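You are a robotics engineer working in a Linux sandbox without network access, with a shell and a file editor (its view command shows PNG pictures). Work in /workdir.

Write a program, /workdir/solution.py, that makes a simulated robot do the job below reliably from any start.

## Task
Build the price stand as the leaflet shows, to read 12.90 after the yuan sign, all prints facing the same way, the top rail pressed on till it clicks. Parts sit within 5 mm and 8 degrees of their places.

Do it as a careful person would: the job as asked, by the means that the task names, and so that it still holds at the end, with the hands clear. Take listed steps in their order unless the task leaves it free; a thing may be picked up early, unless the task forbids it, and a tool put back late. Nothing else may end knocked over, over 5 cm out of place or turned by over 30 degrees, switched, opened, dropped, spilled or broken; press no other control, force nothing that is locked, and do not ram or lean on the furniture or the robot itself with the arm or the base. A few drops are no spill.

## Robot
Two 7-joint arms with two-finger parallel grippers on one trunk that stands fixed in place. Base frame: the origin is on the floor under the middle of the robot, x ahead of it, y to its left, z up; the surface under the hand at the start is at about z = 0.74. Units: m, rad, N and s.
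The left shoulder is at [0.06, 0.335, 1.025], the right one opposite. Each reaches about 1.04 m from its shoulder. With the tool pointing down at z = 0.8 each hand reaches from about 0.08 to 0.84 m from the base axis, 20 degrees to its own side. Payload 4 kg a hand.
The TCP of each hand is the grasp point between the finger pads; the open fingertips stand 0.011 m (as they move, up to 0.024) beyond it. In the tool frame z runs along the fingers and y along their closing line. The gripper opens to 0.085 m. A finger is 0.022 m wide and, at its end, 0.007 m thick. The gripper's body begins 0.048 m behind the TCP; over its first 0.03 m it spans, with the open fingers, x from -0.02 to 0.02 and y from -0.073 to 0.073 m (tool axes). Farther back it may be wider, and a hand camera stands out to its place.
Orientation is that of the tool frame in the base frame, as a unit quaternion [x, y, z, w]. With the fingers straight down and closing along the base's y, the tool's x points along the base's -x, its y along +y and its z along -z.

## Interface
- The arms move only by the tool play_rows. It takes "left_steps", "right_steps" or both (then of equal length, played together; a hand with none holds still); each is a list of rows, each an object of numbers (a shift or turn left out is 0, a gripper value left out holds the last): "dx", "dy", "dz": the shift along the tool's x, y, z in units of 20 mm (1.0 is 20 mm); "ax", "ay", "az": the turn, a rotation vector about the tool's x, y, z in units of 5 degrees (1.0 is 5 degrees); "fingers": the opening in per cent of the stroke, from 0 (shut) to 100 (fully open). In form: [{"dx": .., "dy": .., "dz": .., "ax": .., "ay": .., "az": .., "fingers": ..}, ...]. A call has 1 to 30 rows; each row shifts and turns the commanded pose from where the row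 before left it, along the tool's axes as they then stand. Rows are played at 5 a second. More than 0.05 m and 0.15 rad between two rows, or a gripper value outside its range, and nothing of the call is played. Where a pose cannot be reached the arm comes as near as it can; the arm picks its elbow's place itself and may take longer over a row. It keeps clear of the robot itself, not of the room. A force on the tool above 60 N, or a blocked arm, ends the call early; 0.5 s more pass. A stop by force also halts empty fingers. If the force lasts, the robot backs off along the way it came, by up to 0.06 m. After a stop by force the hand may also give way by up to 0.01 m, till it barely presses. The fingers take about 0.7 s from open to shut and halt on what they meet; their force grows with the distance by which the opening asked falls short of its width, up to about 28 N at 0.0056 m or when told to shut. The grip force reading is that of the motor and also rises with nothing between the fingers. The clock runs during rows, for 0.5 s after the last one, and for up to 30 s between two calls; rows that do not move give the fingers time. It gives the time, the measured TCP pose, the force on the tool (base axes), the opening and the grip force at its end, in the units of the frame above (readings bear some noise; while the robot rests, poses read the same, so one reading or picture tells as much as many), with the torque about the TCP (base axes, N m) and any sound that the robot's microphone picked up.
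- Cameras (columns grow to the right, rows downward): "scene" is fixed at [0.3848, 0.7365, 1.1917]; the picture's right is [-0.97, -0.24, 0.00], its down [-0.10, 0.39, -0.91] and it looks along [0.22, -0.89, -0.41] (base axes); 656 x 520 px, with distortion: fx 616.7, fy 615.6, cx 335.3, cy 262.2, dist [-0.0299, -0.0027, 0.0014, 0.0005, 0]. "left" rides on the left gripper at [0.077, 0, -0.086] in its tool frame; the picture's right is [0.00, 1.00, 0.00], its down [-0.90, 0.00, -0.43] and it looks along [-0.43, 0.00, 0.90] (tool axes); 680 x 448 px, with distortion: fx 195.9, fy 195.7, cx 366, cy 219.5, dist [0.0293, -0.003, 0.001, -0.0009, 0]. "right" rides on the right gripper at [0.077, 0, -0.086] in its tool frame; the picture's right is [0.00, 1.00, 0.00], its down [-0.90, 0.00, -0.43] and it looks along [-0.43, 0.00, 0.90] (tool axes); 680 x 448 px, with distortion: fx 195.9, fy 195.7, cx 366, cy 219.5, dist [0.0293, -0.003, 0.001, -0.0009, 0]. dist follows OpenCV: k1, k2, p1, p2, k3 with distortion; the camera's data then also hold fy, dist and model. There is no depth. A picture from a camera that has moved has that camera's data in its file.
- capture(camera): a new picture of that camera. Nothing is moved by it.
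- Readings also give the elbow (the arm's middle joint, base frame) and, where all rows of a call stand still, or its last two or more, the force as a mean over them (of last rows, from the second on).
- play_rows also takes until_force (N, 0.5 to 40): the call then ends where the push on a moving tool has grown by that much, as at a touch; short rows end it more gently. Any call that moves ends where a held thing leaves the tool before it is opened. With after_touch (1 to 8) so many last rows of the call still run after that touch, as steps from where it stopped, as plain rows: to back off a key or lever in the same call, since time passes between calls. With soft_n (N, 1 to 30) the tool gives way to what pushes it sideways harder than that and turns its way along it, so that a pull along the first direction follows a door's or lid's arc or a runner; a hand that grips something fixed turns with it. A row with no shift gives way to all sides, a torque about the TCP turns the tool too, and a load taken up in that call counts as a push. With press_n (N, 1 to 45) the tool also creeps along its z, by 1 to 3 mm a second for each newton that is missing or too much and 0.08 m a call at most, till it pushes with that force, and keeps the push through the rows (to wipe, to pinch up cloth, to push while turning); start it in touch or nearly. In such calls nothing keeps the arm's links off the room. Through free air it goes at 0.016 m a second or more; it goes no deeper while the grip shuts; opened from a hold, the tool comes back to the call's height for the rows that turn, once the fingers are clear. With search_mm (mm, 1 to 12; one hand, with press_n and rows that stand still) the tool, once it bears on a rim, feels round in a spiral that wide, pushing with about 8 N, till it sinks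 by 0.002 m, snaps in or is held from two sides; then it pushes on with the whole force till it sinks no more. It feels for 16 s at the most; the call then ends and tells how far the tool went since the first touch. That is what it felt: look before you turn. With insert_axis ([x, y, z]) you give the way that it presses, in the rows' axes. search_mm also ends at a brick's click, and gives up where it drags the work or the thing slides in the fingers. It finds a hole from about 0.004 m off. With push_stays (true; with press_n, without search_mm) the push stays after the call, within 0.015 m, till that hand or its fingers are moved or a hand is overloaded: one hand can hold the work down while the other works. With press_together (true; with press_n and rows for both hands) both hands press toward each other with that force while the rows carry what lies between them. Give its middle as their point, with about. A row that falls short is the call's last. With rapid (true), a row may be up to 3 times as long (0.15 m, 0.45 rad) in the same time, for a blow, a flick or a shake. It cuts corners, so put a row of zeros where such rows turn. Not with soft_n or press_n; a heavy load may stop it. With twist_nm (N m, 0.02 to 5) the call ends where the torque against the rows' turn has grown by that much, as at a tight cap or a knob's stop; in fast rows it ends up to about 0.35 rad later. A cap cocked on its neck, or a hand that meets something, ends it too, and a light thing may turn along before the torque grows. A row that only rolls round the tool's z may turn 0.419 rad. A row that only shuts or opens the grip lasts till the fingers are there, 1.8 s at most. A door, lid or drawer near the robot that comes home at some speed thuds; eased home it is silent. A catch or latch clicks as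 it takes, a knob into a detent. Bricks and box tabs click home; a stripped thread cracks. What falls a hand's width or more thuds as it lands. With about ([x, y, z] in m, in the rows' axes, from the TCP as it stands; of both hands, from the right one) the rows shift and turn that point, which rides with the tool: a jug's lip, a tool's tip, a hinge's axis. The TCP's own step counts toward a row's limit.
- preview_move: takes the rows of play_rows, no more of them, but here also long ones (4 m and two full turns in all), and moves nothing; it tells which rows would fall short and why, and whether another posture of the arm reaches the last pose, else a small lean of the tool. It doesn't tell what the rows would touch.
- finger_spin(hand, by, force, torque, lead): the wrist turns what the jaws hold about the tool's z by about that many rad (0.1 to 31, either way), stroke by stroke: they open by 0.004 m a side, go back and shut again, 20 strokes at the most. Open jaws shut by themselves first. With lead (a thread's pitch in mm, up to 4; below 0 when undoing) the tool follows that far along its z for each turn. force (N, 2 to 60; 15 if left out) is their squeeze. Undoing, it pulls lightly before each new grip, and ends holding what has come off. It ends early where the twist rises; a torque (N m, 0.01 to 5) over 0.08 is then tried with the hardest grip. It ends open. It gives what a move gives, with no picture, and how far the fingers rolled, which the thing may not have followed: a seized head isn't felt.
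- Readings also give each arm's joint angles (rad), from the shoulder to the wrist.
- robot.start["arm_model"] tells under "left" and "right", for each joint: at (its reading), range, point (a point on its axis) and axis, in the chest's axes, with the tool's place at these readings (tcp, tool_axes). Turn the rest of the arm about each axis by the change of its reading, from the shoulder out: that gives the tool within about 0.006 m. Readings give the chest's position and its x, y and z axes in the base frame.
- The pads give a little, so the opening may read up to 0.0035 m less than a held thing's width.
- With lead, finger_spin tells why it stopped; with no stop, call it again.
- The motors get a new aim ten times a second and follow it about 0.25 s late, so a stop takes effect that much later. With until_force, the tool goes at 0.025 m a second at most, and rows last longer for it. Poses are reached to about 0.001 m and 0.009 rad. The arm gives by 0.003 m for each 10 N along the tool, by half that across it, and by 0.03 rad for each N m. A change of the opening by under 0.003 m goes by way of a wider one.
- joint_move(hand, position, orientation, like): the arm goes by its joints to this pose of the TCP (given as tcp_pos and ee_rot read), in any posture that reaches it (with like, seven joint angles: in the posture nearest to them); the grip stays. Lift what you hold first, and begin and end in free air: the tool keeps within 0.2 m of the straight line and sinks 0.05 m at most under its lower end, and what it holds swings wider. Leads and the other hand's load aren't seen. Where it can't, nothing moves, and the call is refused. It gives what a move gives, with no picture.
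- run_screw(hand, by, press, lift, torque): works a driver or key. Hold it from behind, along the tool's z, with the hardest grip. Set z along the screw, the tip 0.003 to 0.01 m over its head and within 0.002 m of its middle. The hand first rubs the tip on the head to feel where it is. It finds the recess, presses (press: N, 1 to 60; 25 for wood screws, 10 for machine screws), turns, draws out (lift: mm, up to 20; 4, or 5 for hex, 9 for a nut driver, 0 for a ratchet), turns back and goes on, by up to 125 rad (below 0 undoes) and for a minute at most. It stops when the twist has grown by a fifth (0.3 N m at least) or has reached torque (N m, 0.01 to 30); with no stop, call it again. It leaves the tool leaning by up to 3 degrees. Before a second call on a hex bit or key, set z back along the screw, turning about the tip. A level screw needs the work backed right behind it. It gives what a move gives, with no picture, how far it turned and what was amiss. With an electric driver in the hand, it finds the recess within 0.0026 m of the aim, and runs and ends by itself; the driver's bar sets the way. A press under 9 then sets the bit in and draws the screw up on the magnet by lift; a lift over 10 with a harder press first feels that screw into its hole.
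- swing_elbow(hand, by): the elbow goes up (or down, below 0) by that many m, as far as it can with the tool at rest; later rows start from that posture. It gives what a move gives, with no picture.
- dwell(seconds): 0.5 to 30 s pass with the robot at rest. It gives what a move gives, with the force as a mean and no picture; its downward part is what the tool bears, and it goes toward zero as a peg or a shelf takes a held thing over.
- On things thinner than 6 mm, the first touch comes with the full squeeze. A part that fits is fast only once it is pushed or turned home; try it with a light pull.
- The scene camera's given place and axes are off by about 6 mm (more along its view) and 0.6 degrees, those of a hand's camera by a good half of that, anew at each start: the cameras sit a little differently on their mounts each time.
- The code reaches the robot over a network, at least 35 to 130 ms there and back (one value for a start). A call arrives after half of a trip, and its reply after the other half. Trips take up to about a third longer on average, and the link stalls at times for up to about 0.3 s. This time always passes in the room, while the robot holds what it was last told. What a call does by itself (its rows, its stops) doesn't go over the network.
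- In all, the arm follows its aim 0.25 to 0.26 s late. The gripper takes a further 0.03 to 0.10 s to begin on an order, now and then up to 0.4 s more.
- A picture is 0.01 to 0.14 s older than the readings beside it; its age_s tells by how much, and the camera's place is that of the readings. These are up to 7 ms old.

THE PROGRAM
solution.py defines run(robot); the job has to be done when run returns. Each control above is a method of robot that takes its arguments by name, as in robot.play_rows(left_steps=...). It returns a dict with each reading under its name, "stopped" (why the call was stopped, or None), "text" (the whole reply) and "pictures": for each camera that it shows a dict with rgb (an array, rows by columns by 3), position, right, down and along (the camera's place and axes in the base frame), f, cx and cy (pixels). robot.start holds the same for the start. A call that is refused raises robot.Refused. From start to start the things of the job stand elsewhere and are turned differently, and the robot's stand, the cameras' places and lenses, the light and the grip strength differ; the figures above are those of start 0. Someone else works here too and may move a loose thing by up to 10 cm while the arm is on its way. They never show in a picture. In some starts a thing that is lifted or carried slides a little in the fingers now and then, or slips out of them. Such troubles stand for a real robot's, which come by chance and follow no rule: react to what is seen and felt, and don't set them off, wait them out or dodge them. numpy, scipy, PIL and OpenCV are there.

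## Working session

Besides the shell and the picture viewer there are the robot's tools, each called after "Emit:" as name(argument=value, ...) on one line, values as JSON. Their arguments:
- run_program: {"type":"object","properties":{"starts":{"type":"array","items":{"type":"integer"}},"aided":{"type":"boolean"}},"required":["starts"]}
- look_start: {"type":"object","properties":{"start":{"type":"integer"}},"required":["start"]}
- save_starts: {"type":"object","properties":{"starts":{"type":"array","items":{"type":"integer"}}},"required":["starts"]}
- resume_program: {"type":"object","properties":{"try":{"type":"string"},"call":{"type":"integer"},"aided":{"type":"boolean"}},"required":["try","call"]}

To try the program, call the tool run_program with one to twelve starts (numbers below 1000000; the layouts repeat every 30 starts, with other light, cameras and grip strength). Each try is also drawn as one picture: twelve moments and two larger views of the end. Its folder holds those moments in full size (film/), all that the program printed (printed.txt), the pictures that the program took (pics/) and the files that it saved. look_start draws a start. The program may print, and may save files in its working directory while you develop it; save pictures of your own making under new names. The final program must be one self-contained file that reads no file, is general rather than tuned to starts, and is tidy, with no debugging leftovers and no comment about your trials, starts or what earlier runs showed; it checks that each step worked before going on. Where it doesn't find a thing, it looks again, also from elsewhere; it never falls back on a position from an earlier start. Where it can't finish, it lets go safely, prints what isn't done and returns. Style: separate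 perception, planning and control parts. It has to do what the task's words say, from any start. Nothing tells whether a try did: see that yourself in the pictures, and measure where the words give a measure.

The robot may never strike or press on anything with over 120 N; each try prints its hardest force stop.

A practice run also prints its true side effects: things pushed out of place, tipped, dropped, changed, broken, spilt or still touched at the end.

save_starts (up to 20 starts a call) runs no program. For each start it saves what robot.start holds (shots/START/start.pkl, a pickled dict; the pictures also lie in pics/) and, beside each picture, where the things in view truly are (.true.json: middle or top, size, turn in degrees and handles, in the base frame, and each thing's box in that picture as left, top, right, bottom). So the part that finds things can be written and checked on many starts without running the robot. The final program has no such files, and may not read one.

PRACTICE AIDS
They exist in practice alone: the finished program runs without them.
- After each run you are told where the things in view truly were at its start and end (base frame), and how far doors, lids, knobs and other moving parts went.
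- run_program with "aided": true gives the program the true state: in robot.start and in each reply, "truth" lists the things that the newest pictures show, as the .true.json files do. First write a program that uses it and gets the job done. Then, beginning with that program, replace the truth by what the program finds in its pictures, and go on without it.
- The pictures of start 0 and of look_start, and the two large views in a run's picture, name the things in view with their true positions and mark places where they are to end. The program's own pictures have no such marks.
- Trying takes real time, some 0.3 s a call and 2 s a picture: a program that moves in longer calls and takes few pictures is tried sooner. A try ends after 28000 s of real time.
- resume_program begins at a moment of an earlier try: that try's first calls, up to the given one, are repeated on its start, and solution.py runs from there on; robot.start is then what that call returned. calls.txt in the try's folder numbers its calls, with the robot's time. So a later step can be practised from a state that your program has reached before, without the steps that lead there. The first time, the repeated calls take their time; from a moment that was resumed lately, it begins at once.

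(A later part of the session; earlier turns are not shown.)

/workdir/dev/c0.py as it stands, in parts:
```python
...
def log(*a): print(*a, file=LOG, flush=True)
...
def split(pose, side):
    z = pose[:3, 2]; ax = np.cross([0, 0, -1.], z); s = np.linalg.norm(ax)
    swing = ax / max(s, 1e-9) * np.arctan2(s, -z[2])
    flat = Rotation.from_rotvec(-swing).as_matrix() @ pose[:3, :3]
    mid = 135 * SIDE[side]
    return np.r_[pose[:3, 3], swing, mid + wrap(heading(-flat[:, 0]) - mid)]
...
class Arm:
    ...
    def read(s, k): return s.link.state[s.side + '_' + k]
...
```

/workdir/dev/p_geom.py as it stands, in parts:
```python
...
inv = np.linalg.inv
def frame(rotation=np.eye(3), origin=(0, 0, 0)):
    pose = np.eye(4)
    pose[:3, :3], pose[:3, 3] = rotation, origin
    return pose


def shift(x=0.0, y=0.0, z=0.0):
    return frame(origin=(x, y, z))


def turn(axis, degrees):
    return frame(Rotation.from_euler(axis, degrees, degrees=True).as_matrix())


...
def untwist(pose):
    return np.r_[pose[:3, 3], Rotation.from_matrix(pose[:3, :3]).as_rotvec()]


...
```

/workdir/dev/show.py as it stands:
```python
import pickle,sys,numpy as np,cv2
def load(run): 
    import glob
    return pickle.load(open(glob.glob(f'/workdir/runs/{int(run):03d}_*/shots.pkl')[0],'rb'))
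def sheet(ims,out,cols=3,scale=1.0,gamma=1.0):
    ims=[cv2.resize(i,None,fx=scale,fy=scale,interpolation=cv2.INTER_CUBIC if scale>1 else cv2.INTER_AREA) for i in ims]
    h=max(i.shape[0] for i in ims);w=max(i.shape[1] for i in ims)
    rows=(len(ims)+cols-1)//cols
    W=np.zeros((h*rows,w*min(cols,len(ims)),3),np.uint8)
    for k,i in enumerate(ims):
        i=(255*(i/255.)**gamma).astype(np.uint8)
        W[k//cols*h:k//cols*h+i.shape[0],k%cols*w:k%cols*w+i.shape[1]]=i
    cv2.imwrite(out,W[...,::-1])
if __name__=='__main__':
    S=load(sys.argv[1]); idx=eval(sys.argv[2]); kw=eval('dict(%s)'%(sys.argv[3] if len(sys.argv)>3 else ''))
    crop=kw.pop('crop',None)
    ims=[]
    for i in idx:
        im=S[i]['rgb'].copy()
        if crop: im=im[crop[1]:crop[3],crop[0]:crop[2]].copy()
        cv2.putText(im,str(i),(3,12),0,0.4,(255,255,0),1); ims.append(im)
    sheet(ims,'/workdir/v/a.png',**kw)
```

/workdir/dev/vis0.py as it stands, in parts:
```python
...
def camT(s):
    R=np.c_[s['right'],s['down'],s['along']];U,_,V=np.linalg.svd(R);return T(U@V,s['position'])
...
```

Emit:
run_program(starts=[31,45,65,76,78,79,84,85], aided=true)

```text
start 31: the program ran to its end; ended at 453 s after 360 calls; force stops 0; side effects: none; picture: runs/014_start31/film.png
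truly, at the start (base frame, m): price stand foot middle [0.625, 0.008, 0.766], turned -11.0 degrees; square pole middle [0.555, 0.17, 0.788], turned -90.0 degrees; figure cassette middle [0.74, 0.26, 0.796], turned -90.0 degrees; yuan sign tile middle [0.55, -0.26, 0.777], turned -90.0 degrees; figure one tile middle [0.7, -0.14, 0.777], turned -90.0 degrees; figure two tile middle [0.625, -0.2, 0.777], turned -90.0 degrees; figure nine tile middle [0.55, -0.14, 0.777], turned -90.0 degrees; figure nought tile middle [0.625, -0.14, 0.777], turned -90.0 degrees; sale star middle [0.701, -0.245, 0.784], turned -90.0 degrees; name plate middle [0.555, 0.29, 0.764], turned -90.0 degrees; top rail middle [0.633, 0.303, 0.758], turned -73.0 degrees; figure five tile middle [0.55, -0.2, 0.777], turned -90.0 degrees; figure seven tile middle [0.625, -0.26, 0.777], turned -90.0 degrees
truly, at the end (base frame, m): price stand foot middle [0.47, -0.001, 0.766], turned -10.0 degrees; square pole middle [0.472, 0.01, 0.8], turned -10.0 degrees; figure cassette middle [0.472, 0.01, 0.864], turned -10.0 degrees; yuan sign tile middle [0.504, -0.192, 0.746], turned -91.0 degrees; figure one tile middle [0.433, 0.017, 0.882], turned -10.0 degrees; figure two tile middle [0.473, 0.01, 0.882], turned -10.0 degrees; figure nine tile middle [0.512, 0.004, 0.882], turned -10.0 degrees; figure nought tile middle [0.552, -0.003, 0.882], turned -10.0 degrees; sale star middle [0.472, 0.008, 0.956], turned -10.0 degrees; name plate middle [0.463, -0.043, 0.776], turned -10.0 degrees; top rail middle [0.473, 0.01, 0.918], turned -10.0 degrees; figure five tile middle [0.551, -0.2, 0.777], turned -90.0 degrees; figure seven tile middle [0.625, -0.26, 0.777], turned -90.0 degrees; cup price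 ticket middle [0.645, 0.46, 0.767], turned -180.0 degrees; price stand leaflet middle [0.913, 0.109, 0.873], turned -92.0 degrees

start 45: the program ran to its end; ended at 432 s after 363 calls; force stops 0; side effects: none; picture: runs/014_start45/film.png
truly, at the start (base frame, m): price stand foot middle [0.581, -0.031, 0.766], turned -23.0 degrees; square pole middle [0.605, 0.12, 0.788], turned -90.0 degrees; figure cassette middle [0.79, 0.21, 0.796], turned -90.0 degrees; yuan sign tile middle [0.6, -0.31, 0.777], turned -90.0 degrees; figure one tile middle [0.75, -0.19, 0.777], turned -90.0 degrees; figure two tile middle [0.675, -0.25, 0.777], turned -90.0 degrees; figure nine tile middle [0.6, -0.19, 0.777], turned -90.0 degrees; figure nought tile middle [0.675, -0.19, 0.777], turned -90.0 degrees; sale star middle [0.751, -0.295, 0.784], turned -90.0 degrees; name plate middle [0.605, 0.24, 0.764], turned -90.0 degrees; top rail middle [0.711, 0.273, 0.758], turned -108.0 degrees; figure five tile middle [0.6, -0.25, 0.777], turned -90.0 degrees; figure seven tile middle [0.675, -0.31, 0.777], turned -90.0 degrees; cup price ticket middle [0.695, 0.41, 0.767], turned -180.0 degrees; shelf divider middle [0.715, 0.455, 0.791], turned 0.0 degrees
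truly, at the end (base frame, m): price stand foot middle [0.575, -0.056, 0.766], turned -20.0 degrees; square pole middle [0.579, -0.045, 0.8], turned -20.0 degrees; figure cassette middle [0.79, 0.21, 0.796], turned -90.0 degrees; yuan sign tile middle [0.502, -0.016, 0.789], turned -20.0 degrees; figure one tile middle [0.542, -0.03, 0.789], turned -20.0 degrees; figure two tile middle [0.645, 0.02, 0.742], turned 24.0 degrees; figure nine tile middle [0.61, -0.077, 0.765], turned -20.0 degrees; figure nought tile middle [0.653, -0.072, 0.789], turned -20.0 degrees; sale star middle [0.518, -0.141, 0.751], turned -2.0 degrees; name plate middle [0.561, -0.095, 0.776], turned -20.0 degrees; top rail middle [0.616, 0.056, 0.752], turned -20.0 degrees; figure five tile middle [0.6, -0.25, 0.777], turned -90.0 degrees; price stand leaflet middle [0.954, 0.046, 0.873], turned -97.0 degrees; figure seven tile middle [0.675, -0.31, 0.777], turned -90.0 degrees; cup price ticket middle [0.695, 0.41, 0.767], turned -180.0 degrees

start 65: the program ran to its end; ended at 464 s after 381 calls; force stops 0; side effects: none; picture: runs/014_start65/film.png
truly, at the start (base frame, m): price stand foot middle [0.576, -0.038, 0.766], turned 97.0 degrees; square pole middle [0.555, 0.12, 0.788], turned -90.0 degrees; figure cassette middle [0.74, 0.21, 0.796], turned -90.0 degrees; yuan sign tile middle [0.55, -0.31, 0.777], turned -90.0 degrees; figure one tile middle [0.7, -0.19, 0.777], turned -90.0 degrees; figure two tile middle [0.625, -0.25, 0.777], turned -90.0 degrees; figure nine tile middle [0.55, -0.19, 0.777], turned -90.0 degrees; figure nought tile middle [0.625, -0.19, 0.777], turned -90.0 degrees; sale star middle [0.701, -0.295, 0.784], turned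 -90.0 degrees; name plate middle [0.555, 0.24, 0.764], turned -90.0 degrees; top rail middle [0.637, 0.209, 0.758], turned -94.0 degrees; figure five tile middle [0.55, -0.25, 0.777], turned -90.0 degrees; figure seven tile middle [0.625, -0.31, 0.777], turned -90.0 degrees
truly, at the end (base frame, m): price stand foot middle [0.45, -0.03, 0.766], turned 179.0 degrees; square pole middle [0.45, -0.042, 0.8], turned 179.0 degrees; figure cassette middle [0.45, -0.042, 0.864], turned 179.0 degrees; yuan sign tile middle [0.529, -0.043, 0.882], turned 179.0 degrees; figure one tile middle [0.489, -0.043, 0.882], turned 179.0 degrees; figure two tile middle [0.449, -0.042, 0.882], turned 179.0 degrees; figure nine tile middle [0.41, -0.041, 0.882], turned 179.0 degrees; figure nought tile middle [0.37, -0.041, 0.882], turned 179.0 degrees; sale star middle [0.449, -0.042, 0.956], turned 179.0 degrees; name plate middle [0.45, 0.013, 0.776], turned 179.0 degrees; top rail middle [0.45, -0.042, 0.918], turned 179.0 degrees; figure five tile middle [0.55, -0.25, 0.777], turned -90.0 degrees; cup price ticket middle [0.645, 0.41, 0.767], turned -180.0 degrees; figure seven tile middle [0.625, -0.31, 0.777], turned -90.0 degrees

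start 76: the program ran to its end; ended at 393 s after 316 calls; force stops 0; side effects: none; picture: runs/014_start76/film.png
truly, at the start (base frame, m): price stand foot middle [0.588, 0.022, 0.766], turned -4.0 degrees; square pole middle [0.555, 0.17, 0.788], turned -90.0 degrees; figure cassette middle [0.74, 0.26, 0.796], turned -90.0 degrees; yuan sign tile middle [0.55, -0.26, 0.777], turned -90.0 degrees; figure one tile middle [0.7, -0.14, 0.777], turned -90.0 degrees; figure two tile middle [0.625, -0.2, 0.777], turned -90.0 degrees; figure nine tile middle [0.55, -0.14, 0.777], turned -90.0 degrees; figure nought tile middle [0.625, -0.14, 0.777], turned -90.0 degrees; sale star middle [0.701, -0.245, 0.784], turned -90.0 degrees; name plate middle [0.555, 0.29, 0.764], turned -90.0 degrees; top rail middle [0.645, 0.26, 0.758], turned -90.0 degrees; figure five tile middle [0.55, -0.2, 0.777], turned -90.0 degrees; figure seven tile middle [0.625, -0.26, 0.777], turned -90.0 degrees
truly, at the end (base frame, m): price stand foot middle [0.449, 0.017, 0.766], turned -180.0 degrees; square pole middle [0.449, 0.005, 0.8], turned 180.0 degrees; figure cassette middle [0.449, 0.005, 0.864], turned 180.0 degrees; yuan sign tile middle [0.55, -0.259, 0.777], turned -90.0 degrees; figure one tile middle [0.489, 0.005, 0.882], turned 180.0 degrees; figure two tile middle [0.449, 0.005, 0.882], turned -180.0 degrees; figure nine tile middle [0.55, -0.139, 0.777], turned -90.0 degrees; figure nought tile middle [0.369, 0.005, 0.882], turned -180.0 degrees; sale star middle [0.449, 0.003, 0.956], turned 180.0 degrees; name plate middle [0.448, 0.06, 0.776], turned 180.0 degrees; top rail middle [0.449, 0.005, 0.918], turned 180.0 degrees; figure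 five tile middle [0.55, -0.2, 0.777], turned -90.0 degrees; figure seven tile middle [0.625, -0.26, 0.777], turned -90.0 degrees; cup price ticket middle [0.645, 0.46, 0.767], turned -180.0 degrees

start 78: the program ran to its end; ended at 374 s after 287 calls; force stops 0; side effects: none; picture: runs/014_start78/film.png
truly, at the start (base frame, m): price stand foot middle [0.523, 0.008, 0.766], turned 163.0 degrees; square pole middle [0.555, 0.17, 0.788], turned -90.0 degrees; figure cassette middle [0.74, 0.26, 0.796], turned -90.0 degrees; yuan sign tile middle [0.55, -0.26, 0.777], turned -90.0 degrees; figure one tile middle [0.7, -0.14, 0.777], turned -90.0 degrees; figure two tile middle [0.625, -0.2, 0.777], turned -90.0 degrees; figure nine tile middle [0.55, -0.14, 0.777], turned -90.0 degrees; figure nought tile middle [0.625, -0.14, 0.777], turned -90.0 degrees; sale star middle [0.701, -0.245, 0.784], turned -90.0 degrees; name plate middle [0.555, 0.29, 0.764], turned -90.0 degrees; top rail middle [0.684, 0.3, 0.758], turned -93.0 degrees; figure five tile middle [0.55, -0.2, 0.777], turned -90.0 degrees; figure seven tile middle [0.625, -0.26, 0.777], turned -90.0 degrees; cup price ticket middle [0.645, 0.46, 0.767], turned -180.0 degrees; shelf divider middle [0.665, 0.505, 0.791], turned 0.0 degrees
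truly, at the end (base frame, m): price stand foot middle [0.449, 0.014, 0.766], turned 179.0 degrees; square pole middle [0.449, 0.002, 0.8], turned 179.0 degrees; figure cassette middle [0.45, 0.002, 0.865], turned 179.0 degrees; yuan sign tile middle [0.53, 0.0, 0.881], turned 179.0 degrees; figure one tile middle [0.49, 0.001, 0.881], turned 179.0 degrees; figure two tile middle [0.45, 0.002, 0.882], turned 179.0 degrees; figure nine tile middle [0.477, -0.088, 0.742], turned -113.0 degrees; figure nought tile middle [0.625, -0.14, 0.777], turned -90.0 degrees; sale star middle [0.451, -0.001, 0.956], turned 179.0 degrees; name plate middle [0.45, 0.057, 0.776], turned 179.0 degrees; top rail middle [0.451, 0.002, 0.918], turned 179.0 degrees; figure five tile middle [0.55, -0.2, 0.777], turned -90.0 degrees; figure seven tile middle [0.625, -0.26, 0.777], turned -90.0 degrees; cup price ticket middle [0.645, 0.46, 0.767], turned -180.0 degrees

start 79: the program ran to its end; ended at 449 s after 362 calls; force stops 0; side effects: none; picture: runs/014_start79/film.png
truly, at the start (base frame, m): price stand foot middle [0.561, -0.034, 0.766], turned -113.0 degrees; square pole middle [0.555, 0.12, 0.788], turned -90.0 degrees; figure cassette middle [0.74, 0.21, 0.796], turned -90.0 degrees; yuan sign tile middle [0.55, -0.31, 0.777], turned -90.0 degrees; figure one tile middle [0.7, -0.19, 0.777], turned -90.0 degrees; figure two tile middle [0.625, -0.25, 0.777], turned -90.0 degrees; figure nine tile middle [0.55, -0.19, 0.777], turned -90.0 degrees; figure nought tile middle [0.625, -0.19, 0.777], turned -90.0 degrees; sale star middle [0.701, -0.295, 0.784], turned -90.0 degrees; name plate middle [0.555, 0.24, 0.764], turned -90.0 degrees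; top rail middle [0.663, 0.24, 0.758], turned 105.0 degrees; figure five tile middle [0.55, -0.25, 0.777], turned -90.0 degrees; figure seven tile middle [0.625, -0.31, 0.777], turned -90.0 degrees; cup price ticket middle [0.645, 0.41, 0.767], turned -180.0 degrees
truly, at the end (base frame, m): price stand foot middle [0.45, -0.04, 0.766], turned -179.0 degrees; square pole middle [0.45, -0.052, 0.8], turned -179.0 degrees; figure cassette middle [0.45, -0.052, 0.864], turned -179.0 degrees; yuan sign tile middle [0.531, -0.05, 0.882], turned -179.0 degrees; figure one tile middle [0.49, -0.051, 0.882], turned -179.0 degrees; figure two tile middle [0.451, -0.052, 0.882], turned -179.0 degrees; figure nine tile middle [0.41, -0.053, 0.882], turned -179.0 degrees; figure nought tile middle [0.37, -0.054, 0.882], turned -179.0 degrees; sale star middle [0.451, -0.054, 0.956], turned -179.0 degrees; name plate middle [0.45, 0.003, 0.776], turned -179.0 degrees; top rail middle [0.45, -0.052, 0.918], turned -179.0 degrees; figure five tile middle [0.55, -0.25, 0.777], turned -90.0 degrees; figure seven tile middle [0.625, -0.31, 0.777], turned -90.0 degrees; cup price ticket middle [0.645, 0.41, 0.767], turned -180.0 degrees

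start 84: the program ran to its end; ended at 424 s after 362 calls; force stops 0; side effects: none; picture: runs/014_start84/film.png
truly, at the start (base frame, m): price stand foot middle [0.582, -0.004, 0.766], turned -175.0 degrees; square pole middle [0.555, 0.17, 0.788], turned -90.0 degrees; figure cassette middle [0.74, 0.26, 0.796], turned -90.0 degrees; yuan sign tile middle [0.55, -0.26, 0.777], turned -90.0 degrees; figure one tile middle [0.7, -0.14, 0.777], turned -90.0 degrees; figure two tile middle [0.625, -0.2, 0.777], turned -90.0 degrees; figure nine tile middle [0.55, -0.14, 0.777], turned -90.0 degrees; figure nought tile middle [0.625, -0.14, 0.777], turned -90.0 degrees; sale star middle [0.701, -0.245, 0.784], turned -90.0 degrees; name plate middle [0.555, 0.29, 0.764], turned -90.0 degrees; top rail middle [0.648, 0.257, 0.758], turned -95.0 degrees; figure five tile middle [0.55, -0.2, 0.777], turned -90.0 degrees; figure seven tile middle [0.625, -0.26, 0.777], turned -90.0 degrees; cup price ticket middle [0.645, 0.46, 0.767], turned -180.0 degrees; shelf divider middle [0.665, 0.505, 0.791], turned 0.0 degrees; shelf divider middle [0.665, 0.55, 0.791], turned 0.0 degrees
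truly, at the end (base frame, m): price stand foot middle [0.448, 0.014, 0.766], turned -180.0 degrees; square pole middle [0.448, 0.002, 0.8], turned -180.0 degrees; figure cassette middle [0.448, 0.002, 0.864], turned -180.0 degrees; yuan sign tile middle [0.528, 0.002, 0.882], turned 180.0 degrees; figure one tile middle [0.489, 0.002, 0.882], turned 180.0 degrees; figure two tile middle [0.449, 0.002, 0.882], turned -180.0 degrees; figure nine tile middle [0.409, 0.002, 0.882], turned -180.0 degrees; figure nought tile middle [0.369, 0.002, 0.882], turned -180.0 degrees; sale star middle [0.449, 0.001, 0.956], turned 180.0 degrees; name plate middle [0.448, 0.057, 0.776], turned -180.0 degrees; top rail middle [0.448, 0.002, 0.918], turned -180.0 degrees; figure five tile middle [0.55, -0.2, 0.777], turned -90.0 degrees; figure seven tile middle [0.625, -0.26, 0.777], turned -90.0 degrees; cup price ticket middle [0.645, 0.46, 0.767], turned -180.0 degrees

start 85: the program ran to its end; ended at 389 s after 300 calls; force stops 0; side effects: none; picture: runs/014_start85/film.png
truly, at the start (base frame, m): price stand foot middle [0.502, -0.008, 0.766], turned 147.0 degrees; square pole middle [0.555, 0.17, 0.788], turned -90.0 degrees; figure cassette middle [0.74, 0.26, 0.796], turned -90.0 degrees; yuan sign tile middle [0.55, -0.26, 0.777], turned -90.0 degrees; figure one tile middle [0.7, -0.14, 0.777], turned -90.0 degrees; figure two tile middle [0.625, -0.2, 0.777], turned -90.0 degrees; figure nine tile middle [0.55, -0.14, 0.777], turned -90.0 degrees; figure nought tile middle [0.625, -0.14, 0.777], turned -90.0 degrees; sale star middle [0.701, -0.245, 0.784], turned -90.0 degrees; name plate middle [0.555, 0.29, 0.764], turned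 -90.0 degrees; top rail middle [0.634, 0.286, 0.758], turned 77.0 degrees; figure five tile middle [0.55, -0.2, 0.777], turned -90.0 degrees; figure seven tile middle [0.625, -0.26, 0.777], turned -90.0 degrees; cup price ticket middle [0.645, 0.46, 0.767], turned -180.0 degrees; shelf divider middle [0.665, 0.505, 0.791], turned 0.0 degrees; shelf divider middle [0.665, 0.55, 0.791], turned 0.0 degrees
truly, at the end (base frame, m): price stand foot middle [0.45, 0.011, 0.766], turned 180.0 degrees; square pole middle [0.45, -0.001, 0.8], turned 180.0 degrees; figure cassette middle [0.45, -0.001, 0.864], turned 180.0 degrees; yuan sign tile middle [0.53, -0.001, 0.882], turned 180.0 degrees; figure one tile middle [0.49, -0.001, 0.882], turned 180.0 degrees; figure two tile middle [0.45, -0.001, 0.882], turned 180.0 degrees; figure nine tile middle [0.466, -0.073, 0.742], turned -97.0 degrees; figure nought tile middle [0.37, -0.001, 0.882], turned -180.0 degrees; sale star middle [0.45, -0.001, 0.956], turned -180.0 degrees; name plate middle [0.45, 0.053, 0.776], turned 180.0 degrees; top rail middle [0.45, -0.001, 0.918], turned -180.0 degrees; figure five tile middle [0.55, -0.2, 0.777], turned -90.0 degrees; figure seven tile middle [0.625, -0.26, 0.777], turned -90.0 degrees; cup price ticket middle [0.645, 0.46, 0.767], turned -180.0 degrees
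```

```bash
cd /workdir; cat > dev/sum1.py <<'EOF'
import sys,glob,re,numpy as np
for d in sorted(glob.glob(f'/workdir/runs/{int(sys.argv[1]):03d}_*')):
    print(d.split('/')[-1]); name=None; out=[]
    L=open(d+'/log.txt').read().split('\n')
    def vec(l):
        m=re.search(r'array\(\[(.*?)\]\), (\d+), (-?\d+)',l); return np.r_[np.array(m.group(1).split(','),float),int(m.group(2))] if m else None
    for l in L:
        if ' grip ' in l: name=l.split(' grip')[0]; g=vec(l); last=g
        elif ' lifted ' in l or ' hover ' in l or l.startswith('   foot'):
            v=vec(l)
            if v is not None and g is not None and np.abs(v-last).max()>2.2: print('   slide',name,l.split()[:2],(v-last).round(1))
            if v is not None: last=v
        elif 'first' in l and 'short' in l:
            if abs(float(l.split()[3]))>3: print('   ',name,l.strip())
        elif ('!' in l and 'since the first' not in l) or 'LOST' in l or 'MOVED' in l or 'SHORT' in l: print('  ',name,re.sub(r"; the commanded.*|'size.*?\], |, 'foot_top.*",'',l.strip())[:170])
        elif 'site' in l: print('   ',l[36:150])
EOF
python3 dev/sum1.py 14
```

```text
014_start31
   price stand foot 14.9 20.1 ! 23.8 left [0.6193, 0.0234, 0.7851] 0.0286 ['stopped in row 2 (left hand): the arm was blocked
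   price stand foot 36.2 19.9 ! 45.1 left [0.6122, 0.0275, 0.7872] 0.0283 ['stopped in row 2 (left hand): the arm was blocked
   price stand foot 58.0 19.7 ! 67.0 left [0.6049, 0.0314, 0.7871] 0.0285 ['stopped in row 2 (left hand): the arm was blocked
   slide price stand foot 79.8 19.9 ['foot', '88.3'] [-0.9  0.5  3.5  0. ]
   slide price stand foot 79.8 19.9 ['foot', '89.8'] [ 2.3 -0.8 11.3  1. ]
   slide price stand foot 79.8 19.9 ['foot', '91.4'] [-0.1  0.1  8.1  0. ]
   slide price stand foot 79.8 19.9 ['foot', '93.0'] [ 1.1 -0.4  5.3  1. ]
   price stand foot 79.8 19.9 ! 94.7 left [0.4569, 0.0046, 0.8247] 0.0 ['stopped in row 4 (left hand): the held thing left the tool
    'centre': [0.47, -0.001, 0.766], 'size': [0.18, 0.12, 0.052], 'yaw': -10.0, 'tilt': 0, 'foot_top_z': [0.74, 0.792]
   yuan sign tile 226.0 17.3 ! 230.6 right [0.4564, -0.0922, 1.0111] 0.0 ['heard: thud', 'stopped in row 10 (right hand): the held thing left the tool
   yuan sign tile 226.0 17.3 LOST yuan sign tile {'name': 'yuan sign tile', 'centre': [0.504, -0.192, 0.746], 'yaw': -91.0, 'tilt': 83
   top rail 400.4 19.9 ! 415.3 left [0.4734, 0.0101, 0.9317] 0.0198 ['heard: snap']
014_start45
   price stand foot 13.9 24.7 ! 22.5 left [0.5785, -0.0162, 0.7867] 0.0284 ['stopped in row 2 (left hand): the arm was blocked
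   price stand foot 30.9 24.8 ! 39.5 left [0.5711, -0.0101, 0.7861] 0.0283 ['stopped in row 2 (left hand): the arm was blocked
   price stand foot 52.1 24.5 ! 60.7 left [0.5648, -0.0024, 0.7847] 0.0284 ['stopped in row 2 (left hand): the arm was blocked
   price stand foot 52.1 24.5 MOVED price stand foot 65.4 [0.56, -0.013, 0.766] [0.561, -0.018, 0.766] -21.0
   price stand foot 77.4 24.5 ! 86.1 left [0.5788, -0.0448, 0.786] 0.0281 ['stopped in row 2 (left hand): the arm was blocked
    'centre': [0.575, -0.056, 0.766], 'size': [0.18, 0.12, 0.052], 'yaw': -20.0, 'tilt': 0, 'foot_top_z': [0.74, 0.792
   square pole 139.6 24.5 SHORT left [0.795 0.21  0.874] 0.0928 19.6 [0.262, 1.152, -0.049, 0.48, 0.044, 1.506, 0.944]
   square pole 139.6 24.5 SHORT left [0.795 0.21  0.854] 0.0421 8.4 [0.209, 1.361, -0.031, 0.038, 0.033, 1.738, 1.213]
   square pole 139.6 24.5 SHORT left [0.795 0.21  0.854] 0.0334 6.5 [0.197, 1.361, 0.017, 0.038, -0.014, 1.731, 1.26]
   square pole 139.6 24.5 SHORT left [0.795 0.21  0.854] 0.0303 5.6 [0.194, 1.37, 0.019, 0.019, -0.016, 1.738, 1.279]
   square pole 139.6 24.5 SHORT left [0.795 0.21  0.854] 0.0272 5.2 [0.187, 1.356, 0.016, 0.054, -0.017, 1.716, 1.295]
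   square pole 139.6 24.5 SHORT left [0.795 0.21  0.854] 0.0247 4.4 [0.183, 1.367, 0.016, 0.028, -0.017, 1.728, 1.312]
   square pole 139.6 24.5 SHORT left [0.795 0.21  0.824] 0.0323 3.6 [0.176, 1.379, 0.016, 0.019, -0.017, 1.721, 1.333]
   figure cassette 175.1 19.9 SHORT left [0.795 0.21  0.858] 0.0206 3.3 [0.175, 1.379, 0.016, 0.019, -0.019, 1.719, 1.344]
   figure cassette 175.1 19.9 SHORT left [ 0.581 -0.04   0.924] 0.2708 44.4 [0.258, 0.942, 0.077, 1.096, -0.061, 1.082, 0.939]
   slide figure cassette 175.1 19.9 ['184.4', 'hover'] [ 119.6 -296.9   73.3    0. ]
    figure cassette 175.1 19.9 first -3.7 short -24.7 [-0.6, 0.8, 10.0]
    yuan sign tile 213.2 22.7 first -4.6 short -5.1 [-0.4, -0.3, -0.1]
   figure one tile 246.5 22.4 SHORT right [ 0.542 -0.031  0.968] 0.2376 59.8 [0.26, 1.257, 0.182, 0.037, -0.173, 1.841, 1.497]
    figure one tile 246.5 22.4 first -3.8 short -6.5 [0.2, -0.7, -0.6]
    figure two tile 278.3 22.1 first -3.1 short -7.3 [0.0, 1.4, -1.2]
   figure two tile 278.3 22.1 ! 297.7 right [0.5791, -0.0449, 0.9546] 0.0259 ['heard: thud']
    figure nine tile 307.2 22.1 first -4.1 short -11.3 [0.4, 0.5, -1.1]
    figure nought tile 336.9 22.0 first -4.6 short -13.9 [1.0, 0.1, -0.7]
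   figure nought tile 336.9 22.0 ! 355.2 right [0.6541, -0.0722, 0.9083] 0.0261 ['heard: thud']
    top rail 380.1 24.7 first -4.4 short -57.0 [0.5, 0.2, -0.6]
   sale star 412.1 21.1 SHORT right [ 0.579 -0.045  1.012] 0.2867 64.7 [0.091, 1.196, 0.271, 0.04, -0.262, 1.895, 1.585]
    sale star 412.1 21.1 first -5.1 short -18.2 [-0.3, 0.0, 0.0]
014_start65
   price stand foot 13.3 26.0 ! 21.8 left [0.5564, -0.0346, 0.7852] 0.0285 ['stopped in row 2 (left hand): the arm was blocked
   slide price stand foot 34.0 26.2 ['foot', '43.2'] [1.1 0.  4.  2. ]
   slide price stand foot 34.0 26.2 ['foot', '44.5'] [-0.9 -1.3 10.  -1. ]
   slide price stand foot 34.0 26.2 ['foot', '45.8'] [ 0.1  1.  11.1  0. ]
   price stand foot 34.0 26.2 ! 47.5 left [0.4541, -0.0456, 0.8277] 0.0 ['stopped in row 5 (left hand): the held thing left the tool
   price stand foot 34.0 26.2 MOVED price stand foot 51.7 [0.461, -0.04, 0.766] [0.456, -0.038, 0.766] 110.0
   slide price stand foot 63.1 25.6 ['foot', '67.2'] [-0.4 -0.6  7.9  1. ]
   slide price stand foot 63.1 25.6 ['foot', '68.7'] [-0.2  0.   3.2  0. ]
   slide price stand foot 63.1 25.6 ['foot', '72.2'] [ 1.   0.4  6.3 -1. ]
   slide price stand foot 63.1 25.6 ['foot', '74.3'] [10.3  1.3  2.1  0. ]
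   slide price stand foot 92.1 26.1 ['foot', '96.1'] [ 0.2 -0.7  3.1  3. ]
   slide price stand foot 92.1 26.1 ['foot', '99.9'] [-0.2 -0.6  6.  -3. ]
    'centre': [0.45, -0.03, 0.766], 'size': [0.18, 0.12, 0.052], 'yaw': 179.0, 'tilt': 0, 'foot_top_z': [0.74, 0.792]}
   top rail 404.6 25.2 ! 419.1 left [0.4507, -0.0422, 0.9307] 0.0197 ['heard: snap']
014_start76
   price stand foot 13.3 24.4 ! 21.9 left [0.5824, 0.0394, 0.7847] 0.0284 ['stopped in row 2 (left hand): the arm was blocked
    'centre': [0.449, 0.017, 0.766], 'size': [0.18, 0.12, 0.052], 'yaw': -180.0, 'tilt': 0, 'foot_top_z': [0.74, 0.792
   slide name plate 80.1 21.3 ['88.3', 'hover'] [-0.7 -0.2  5.3  0. ]
    name plate 80.1 21.3 first -2.5 short 4.9 [1.4, -0.7, 4.8]
   slide yuan sign tile 199.9 22.1 ['201.4', 'lifted'] [ 1.1 -0.4 35.5  0. ]
   yuan sign tile 199.9 22.1 ! 202.2 right [0.5514, -0.2595, 0.8551] 0.0 ['stopped in row 1 (right hand): the held thing left the tool
   yuan sign tile 199.9 22.1 LOST yuan sign tile {'name': 'yuan sign tile', 'centre': [0.55, -0.259, 0.777], 'yaw': -90.0, 'tilt': 0
   slide figure one tile 215.7 22.7 ['224.1', 'hover'] [ 0.  -0.3  2.9  1. ]
    figure two tile 242.1 22.4 first -4.5 short -3.9 [0.5, -0.3, 2.1]
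   slide figure nine tile 274.8 22.5 ['276.3', 'lifted'] [-3.3 -0.4 33.8  8. ]
   figure nine tile 274.8 22.5 ! 277.2 right [0.5504, -0.14, 0.8542] 0.0 ['stopped in row 1 (right hand): the held thing left the tool
   figure nine tile 274.8 22.5 LOST figure nine tile {'name': 'figure nine tile', 'centre': [0.55, -0.139, 0.777], 'yaw': -90.0, 'tilt': 0
   slide figure nought tile 291.3 22.6 ['302.5', 'hover'] [-0.5  0.3  6.8  0. ]
    figure nought tile 291.3 22.6 first -3.1 short 6.3 [-2.1, 1.0, 3.5]
   top rail 333.3 24.8 ! 349.0 left [0.4491, 0.0041, 0.9324] 0.0196 ['heard: snap']
014_start78
   slide price stand foot 13.1 37.7 ['foot', '18.4'] [-0.2 -0.3  1.   3. ]
   slide price stand foot 13.1 37.7 ['foot', '19.8'] [ 0.3 -0.2  1.9  3. ]
   slide price stand foot 13.1 37.7 ['foot', '21.3'] [0.7 0.2 0.8 3. ]
    'centre': [0.449, 0.014, 0.766], 'size': [0.18, 0.12, 0.052], 'yaw': 179.0, 'tilt': 0, 'foot_top_z': [0.74, 0.792]
   figure nine tile 278.2 35.4 ! 282.8 right [0.4776, -0.0693, 1.0104] 0.0 ['heard: thud', 'stopped in row 10 (right hand): the held thing left the tool
   figure nine tile 278.2 35.4 LOST figure nine tile {'name': 'figure nine tile', 'centre': [0.477, -0.088, 0.742], 'yaw': -113.0, 'tilt': 90
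   slide figure nought tile 293.2 35.3 ['294.7', 'lifted'] [ 0.2  0.3 35.8 -1. ]
   figure nought tile 293.2 35.3 ! 295.5 right [0.6243, -0.1411, 0.854] 0.0 ['stopped in row 1 (right hand): the held thing left the tool
   figure nought tile 293.2 35.3 LOST figure nought tile {'name': 'figure nought tile', 'centre': [0.625, -0.14, 0.777], 'yaw': -90.0, 'tilt': 0
   top rail 316.8 37.2 ! 331.4 left [0.4495, 0.0018, 0.9322] 0.0198 ['heard: snap']
014_start79
   price stand foot 14.5 37.5 ! 23.4 left [0.5645, -0.0331, 0.7839] 0.0283 ['stopped in row 2 (left hand): the arm was blocked
   price stand foot 34.7 38.1 ! 43.7 left [0.5577, -0.0275, 0.7863] 0.0282 ['stopped in row 2 (left hand): the arm was blocked
   price stand foot 53.9 37.7 ! 62.9 left [0.5469, -0.0216, 0.7843] 0.0286 ['stopped in row 2 (left hand): the arm was blocked
   slide price stand foot 74.1 38.1 ['foot', '80.4'] [0.6 1.4 0.6 3. ]
   slide price stand foot 74.1 38.1 ['foot', '83.1'] [-0.9 -0.7  4.   8. ]
   slide price stand foot 74.1 38.1 ['foot', '85.1'] [ 0.7 -0.5  0.8  3. ]
    'centre': [0.45, -0.04, 0.766], 'size': [0.18, 0.12, 0.052], 'yaw': -179.0, 'tilt': 0, 'foot_top_z': [0.74, 0.792]
   figure cassette 174.8 33.7 SHORT left [ 0.45  -0.057  0.924] 0.3918 86.7 [0.178, 1.213, -0.347, 0.068, 0.344, 1.854, 1.407]
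   top rail 388.2 38.3 ! 404.3 left [0.4511, -0.0524, 0.932] 0.0196 ['heard: snap']
014_start84
   price stand foot 14.1 42.9 ! 22.4 left [0.5759, -0.0114, 0.7852] 0.0282 ['stopped in row 2 (left hand): the arm was blocked
   price stand foot 32.5 42.3 ! 39.8 left [0.5704, -0.0058, 0.7858] 0.0285 ['stopped in row 2 (left hand): the arm was blocked
   price stand foot 50.7 43.1 ! 59.1 left [0.5621, -0.0022, 0.7848] 0.0283 ['stopped in row 2 (left hand): the arm was blocked
   slide price stand foot 69.8 42.8 ['foot', '77.5'] [-0.8  1.2  1.8  3. ]
    'centre': [0.448, 0.014, 0.766], 'size': [0.18, 0.12, 0.052], 'yaw': -180.0, 'tilt': 0, 'foot_top_z': [0.74, 0.792
    square pole 131.9 42.7 first -5.7 short -4.4 [-1.6, -0.5, 9.8]
   top rail 366.2 42.9 ! 381.6 left [0.4494, 0.0008, 0.9326] 0.02 ['heard: snap']
014_start85
   slide price stand foot 13.6 35.6 ['foot', '19.0'] [0.7 0.1 3.9 9. ]
   slide price stand foot 13.6 35.6 ['foot', '20.3'] [-0.3 -0.7  1.5  3. ]
    'centre': [0.45, 0.011, 0.766], 'size': [0.18, 0.12, 0.052], 'yaw': 180.0, 'tilt': 0, 'foot_top_z': [0.74, 0.792]}
   slide figure cassette 137.0 32.0 ['138.5', 'lifted'] [-0.4 -0.2 18.1  0. ]
    figure cassette 137.0 32.0 first -3.6 short 16.1 [-1.8, 0.9, 7.9]
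   slide figure two tile 242.0 33.1 ['253.2', 'hover'] [0.1 0.8 3.2 0. ]
    figure two tile 242.0 33.1 first -4.1 short 3.2 [0.1, -1.4, 5.2]
   figure nine tile 275.3 33.2 ! 279.5 right [0.4801, -0.0709, 1.0098] 0.0 ['heard: thud']
   figure nine tile 275.3 33.2 ! 280.3 right [0.4798, -0.0702, 1.0103] 0.0 ['stopped in row 1 (right hand): the held thing left the tool
   figure nine tile 275.3 33.2 LOST figure nine tile {'name': 'figure nine tile', 'centre': [0.466, -0.073, 0.742], 'yaw': -97.0, 'tilt': 90
   slide top rail 332.9 35.7 ['344.9', 'hover'] [-0.3 -0.4  3.3  0. ]
   top rail 332.9 35.7 ! 349.3 left [0.4509, -0.0018, 0.9346] 0.0196 ['heard: snap']
```

```bash
cd /workdir
cat > dev/o2.py <<'EOF'
import sys; sys.path.insert(0,'dev')
import pickle,numpy as np,cv2
from show import sheet
from vis0 import *
exec(open('dev/p_geom.py').read())
S=pickle.load(open('runs/014_start84/shots.pkl','rb'))
print([(i,s['cam'][0],s['tag'][:14]) for i,s in enumerate(S) if s['tag'].startswith(('obs','after'))])
MOUNT = shift(0.077, 0, -0.086) @ turn("y", -25.47) @ turn("z", 90)
for side in('left','right'):
    D=[]
    for s in S:
        if s['cam']!=side: continue
        r=s['read'];Tl=frame(Rotation.from_quat(r[side+'_ee_rot']).as_matrix(),r[side+'_tcp_pos']);C=camT(s)
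        D.append(np.r_[(C-Tl@MOUNT)[:3,3]*1000,np.degrees(untwist(inv(Tl@MOUNT)@C)[3:])])
    D=np.array(D);print(side,np.median(D,0),D.std(0),np.abs(D-np.median(D,0)).max(0))
ims=[s['rgb'][40:260,200:530] for s in S if s['tag'] in('obs name plate','obs square pole','obs top rail','obs figure two tile','obs sale star','after top rail')]
sheet(ims,'v/a.png',cols=2,scale=2.4,gamma=.8)
EOF
python3 dev/o2.py
```

```text
[(17, 'l', 'after foot'), (22, 'r', 'obs name plate'), (23, 'r', 'after name pla'), (28, 'r', 'obs square pol'), (29, 'r', 'after square p'), (34, 'r', 'obs figure cas'), (35, 'r', 'after figure c'), (40, 'l', 'obs yuan sign '), (41, 'l', 'after yuan sig'), (46, 'l', 'obs figure one'), (47, 'l', 'after figure o'), (52, 'l', 'obs figure two'), (53, 'l', 'after figure t'), (58, 'l', 'obs figure nin'), (59, 'l', 'after figure n'), (64, 'l', 'obs figure nou'), (65, 'l', 'after figure n'), (70, 'r', 'obs top rail'), (71, 'r', 'after top rail'), (76, 'l', 'obs sale star'), (77, 'l', 'after sale sta')]Traceback (most recent call last):
  File "/workdir/dev/o2.py", line 8, in <module>
    MOUNT = shift(0.077, 0, -0.086) @ turn("y", -25.47) @ turn("z", 90)
                                      ~~~~^^^^^^^^^^^^^
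  File "<string>", line 21, in turn
NameError: name 'Rotation' is not defined
```

View /workdir/v/a.png

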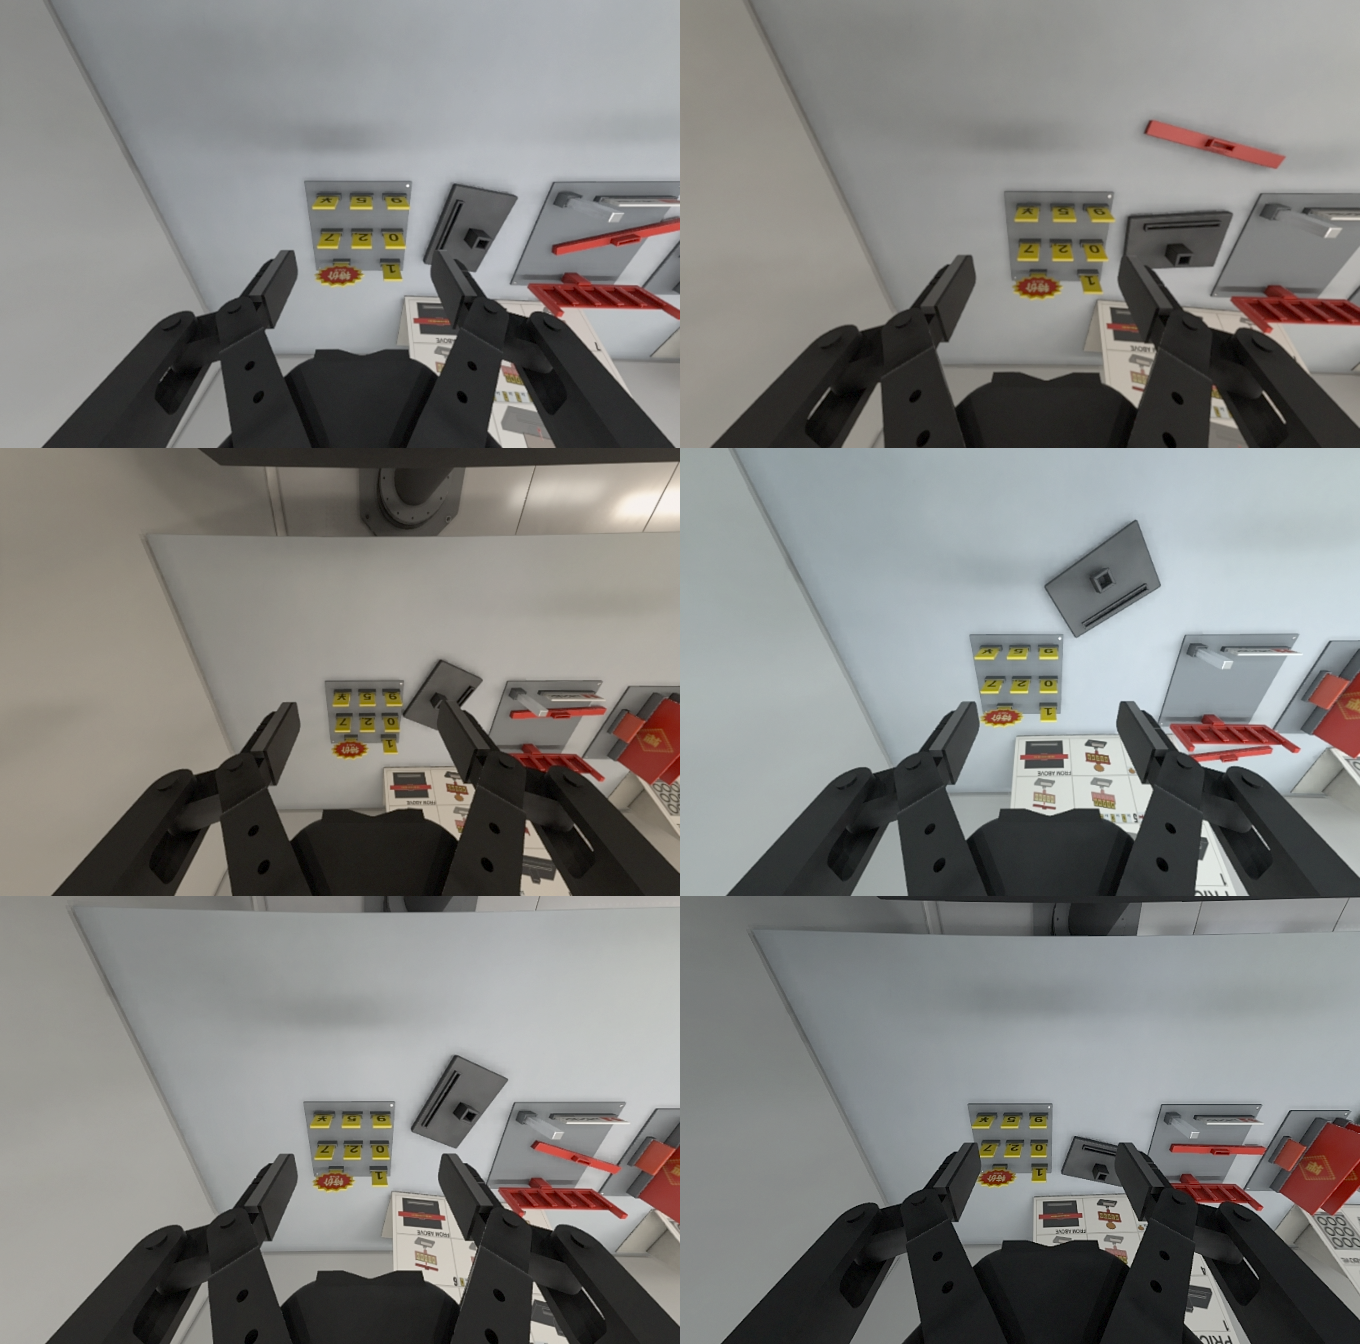

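```bash
cd /workdir && sed -i 's/^from vis0 import \*/from vis0 import *\nfrom scipy.spatial.transform import Rotation/; /^print(\[(i/d' dev/o2.py && python3 dev/o2.py
```

```text
left [ 1.7628 -0.3504  0.8465 -0.0505 -0.0266 -0.0076] [0.2476 0.2047 0.2447 0.0411 0.0641 0.0488] [1.2057 0.5492 0.9034 0.0914 0.1429 0.1176]
right [ 0.8439 -0.8088 -0.2825  0.0247 -0.051   0.0185] [0.192  0.2101 0.1523 0.048  0.0511 0.0447] [0.4859 0.5525 0.5087 0.1036 0.1047 0.1026]
```

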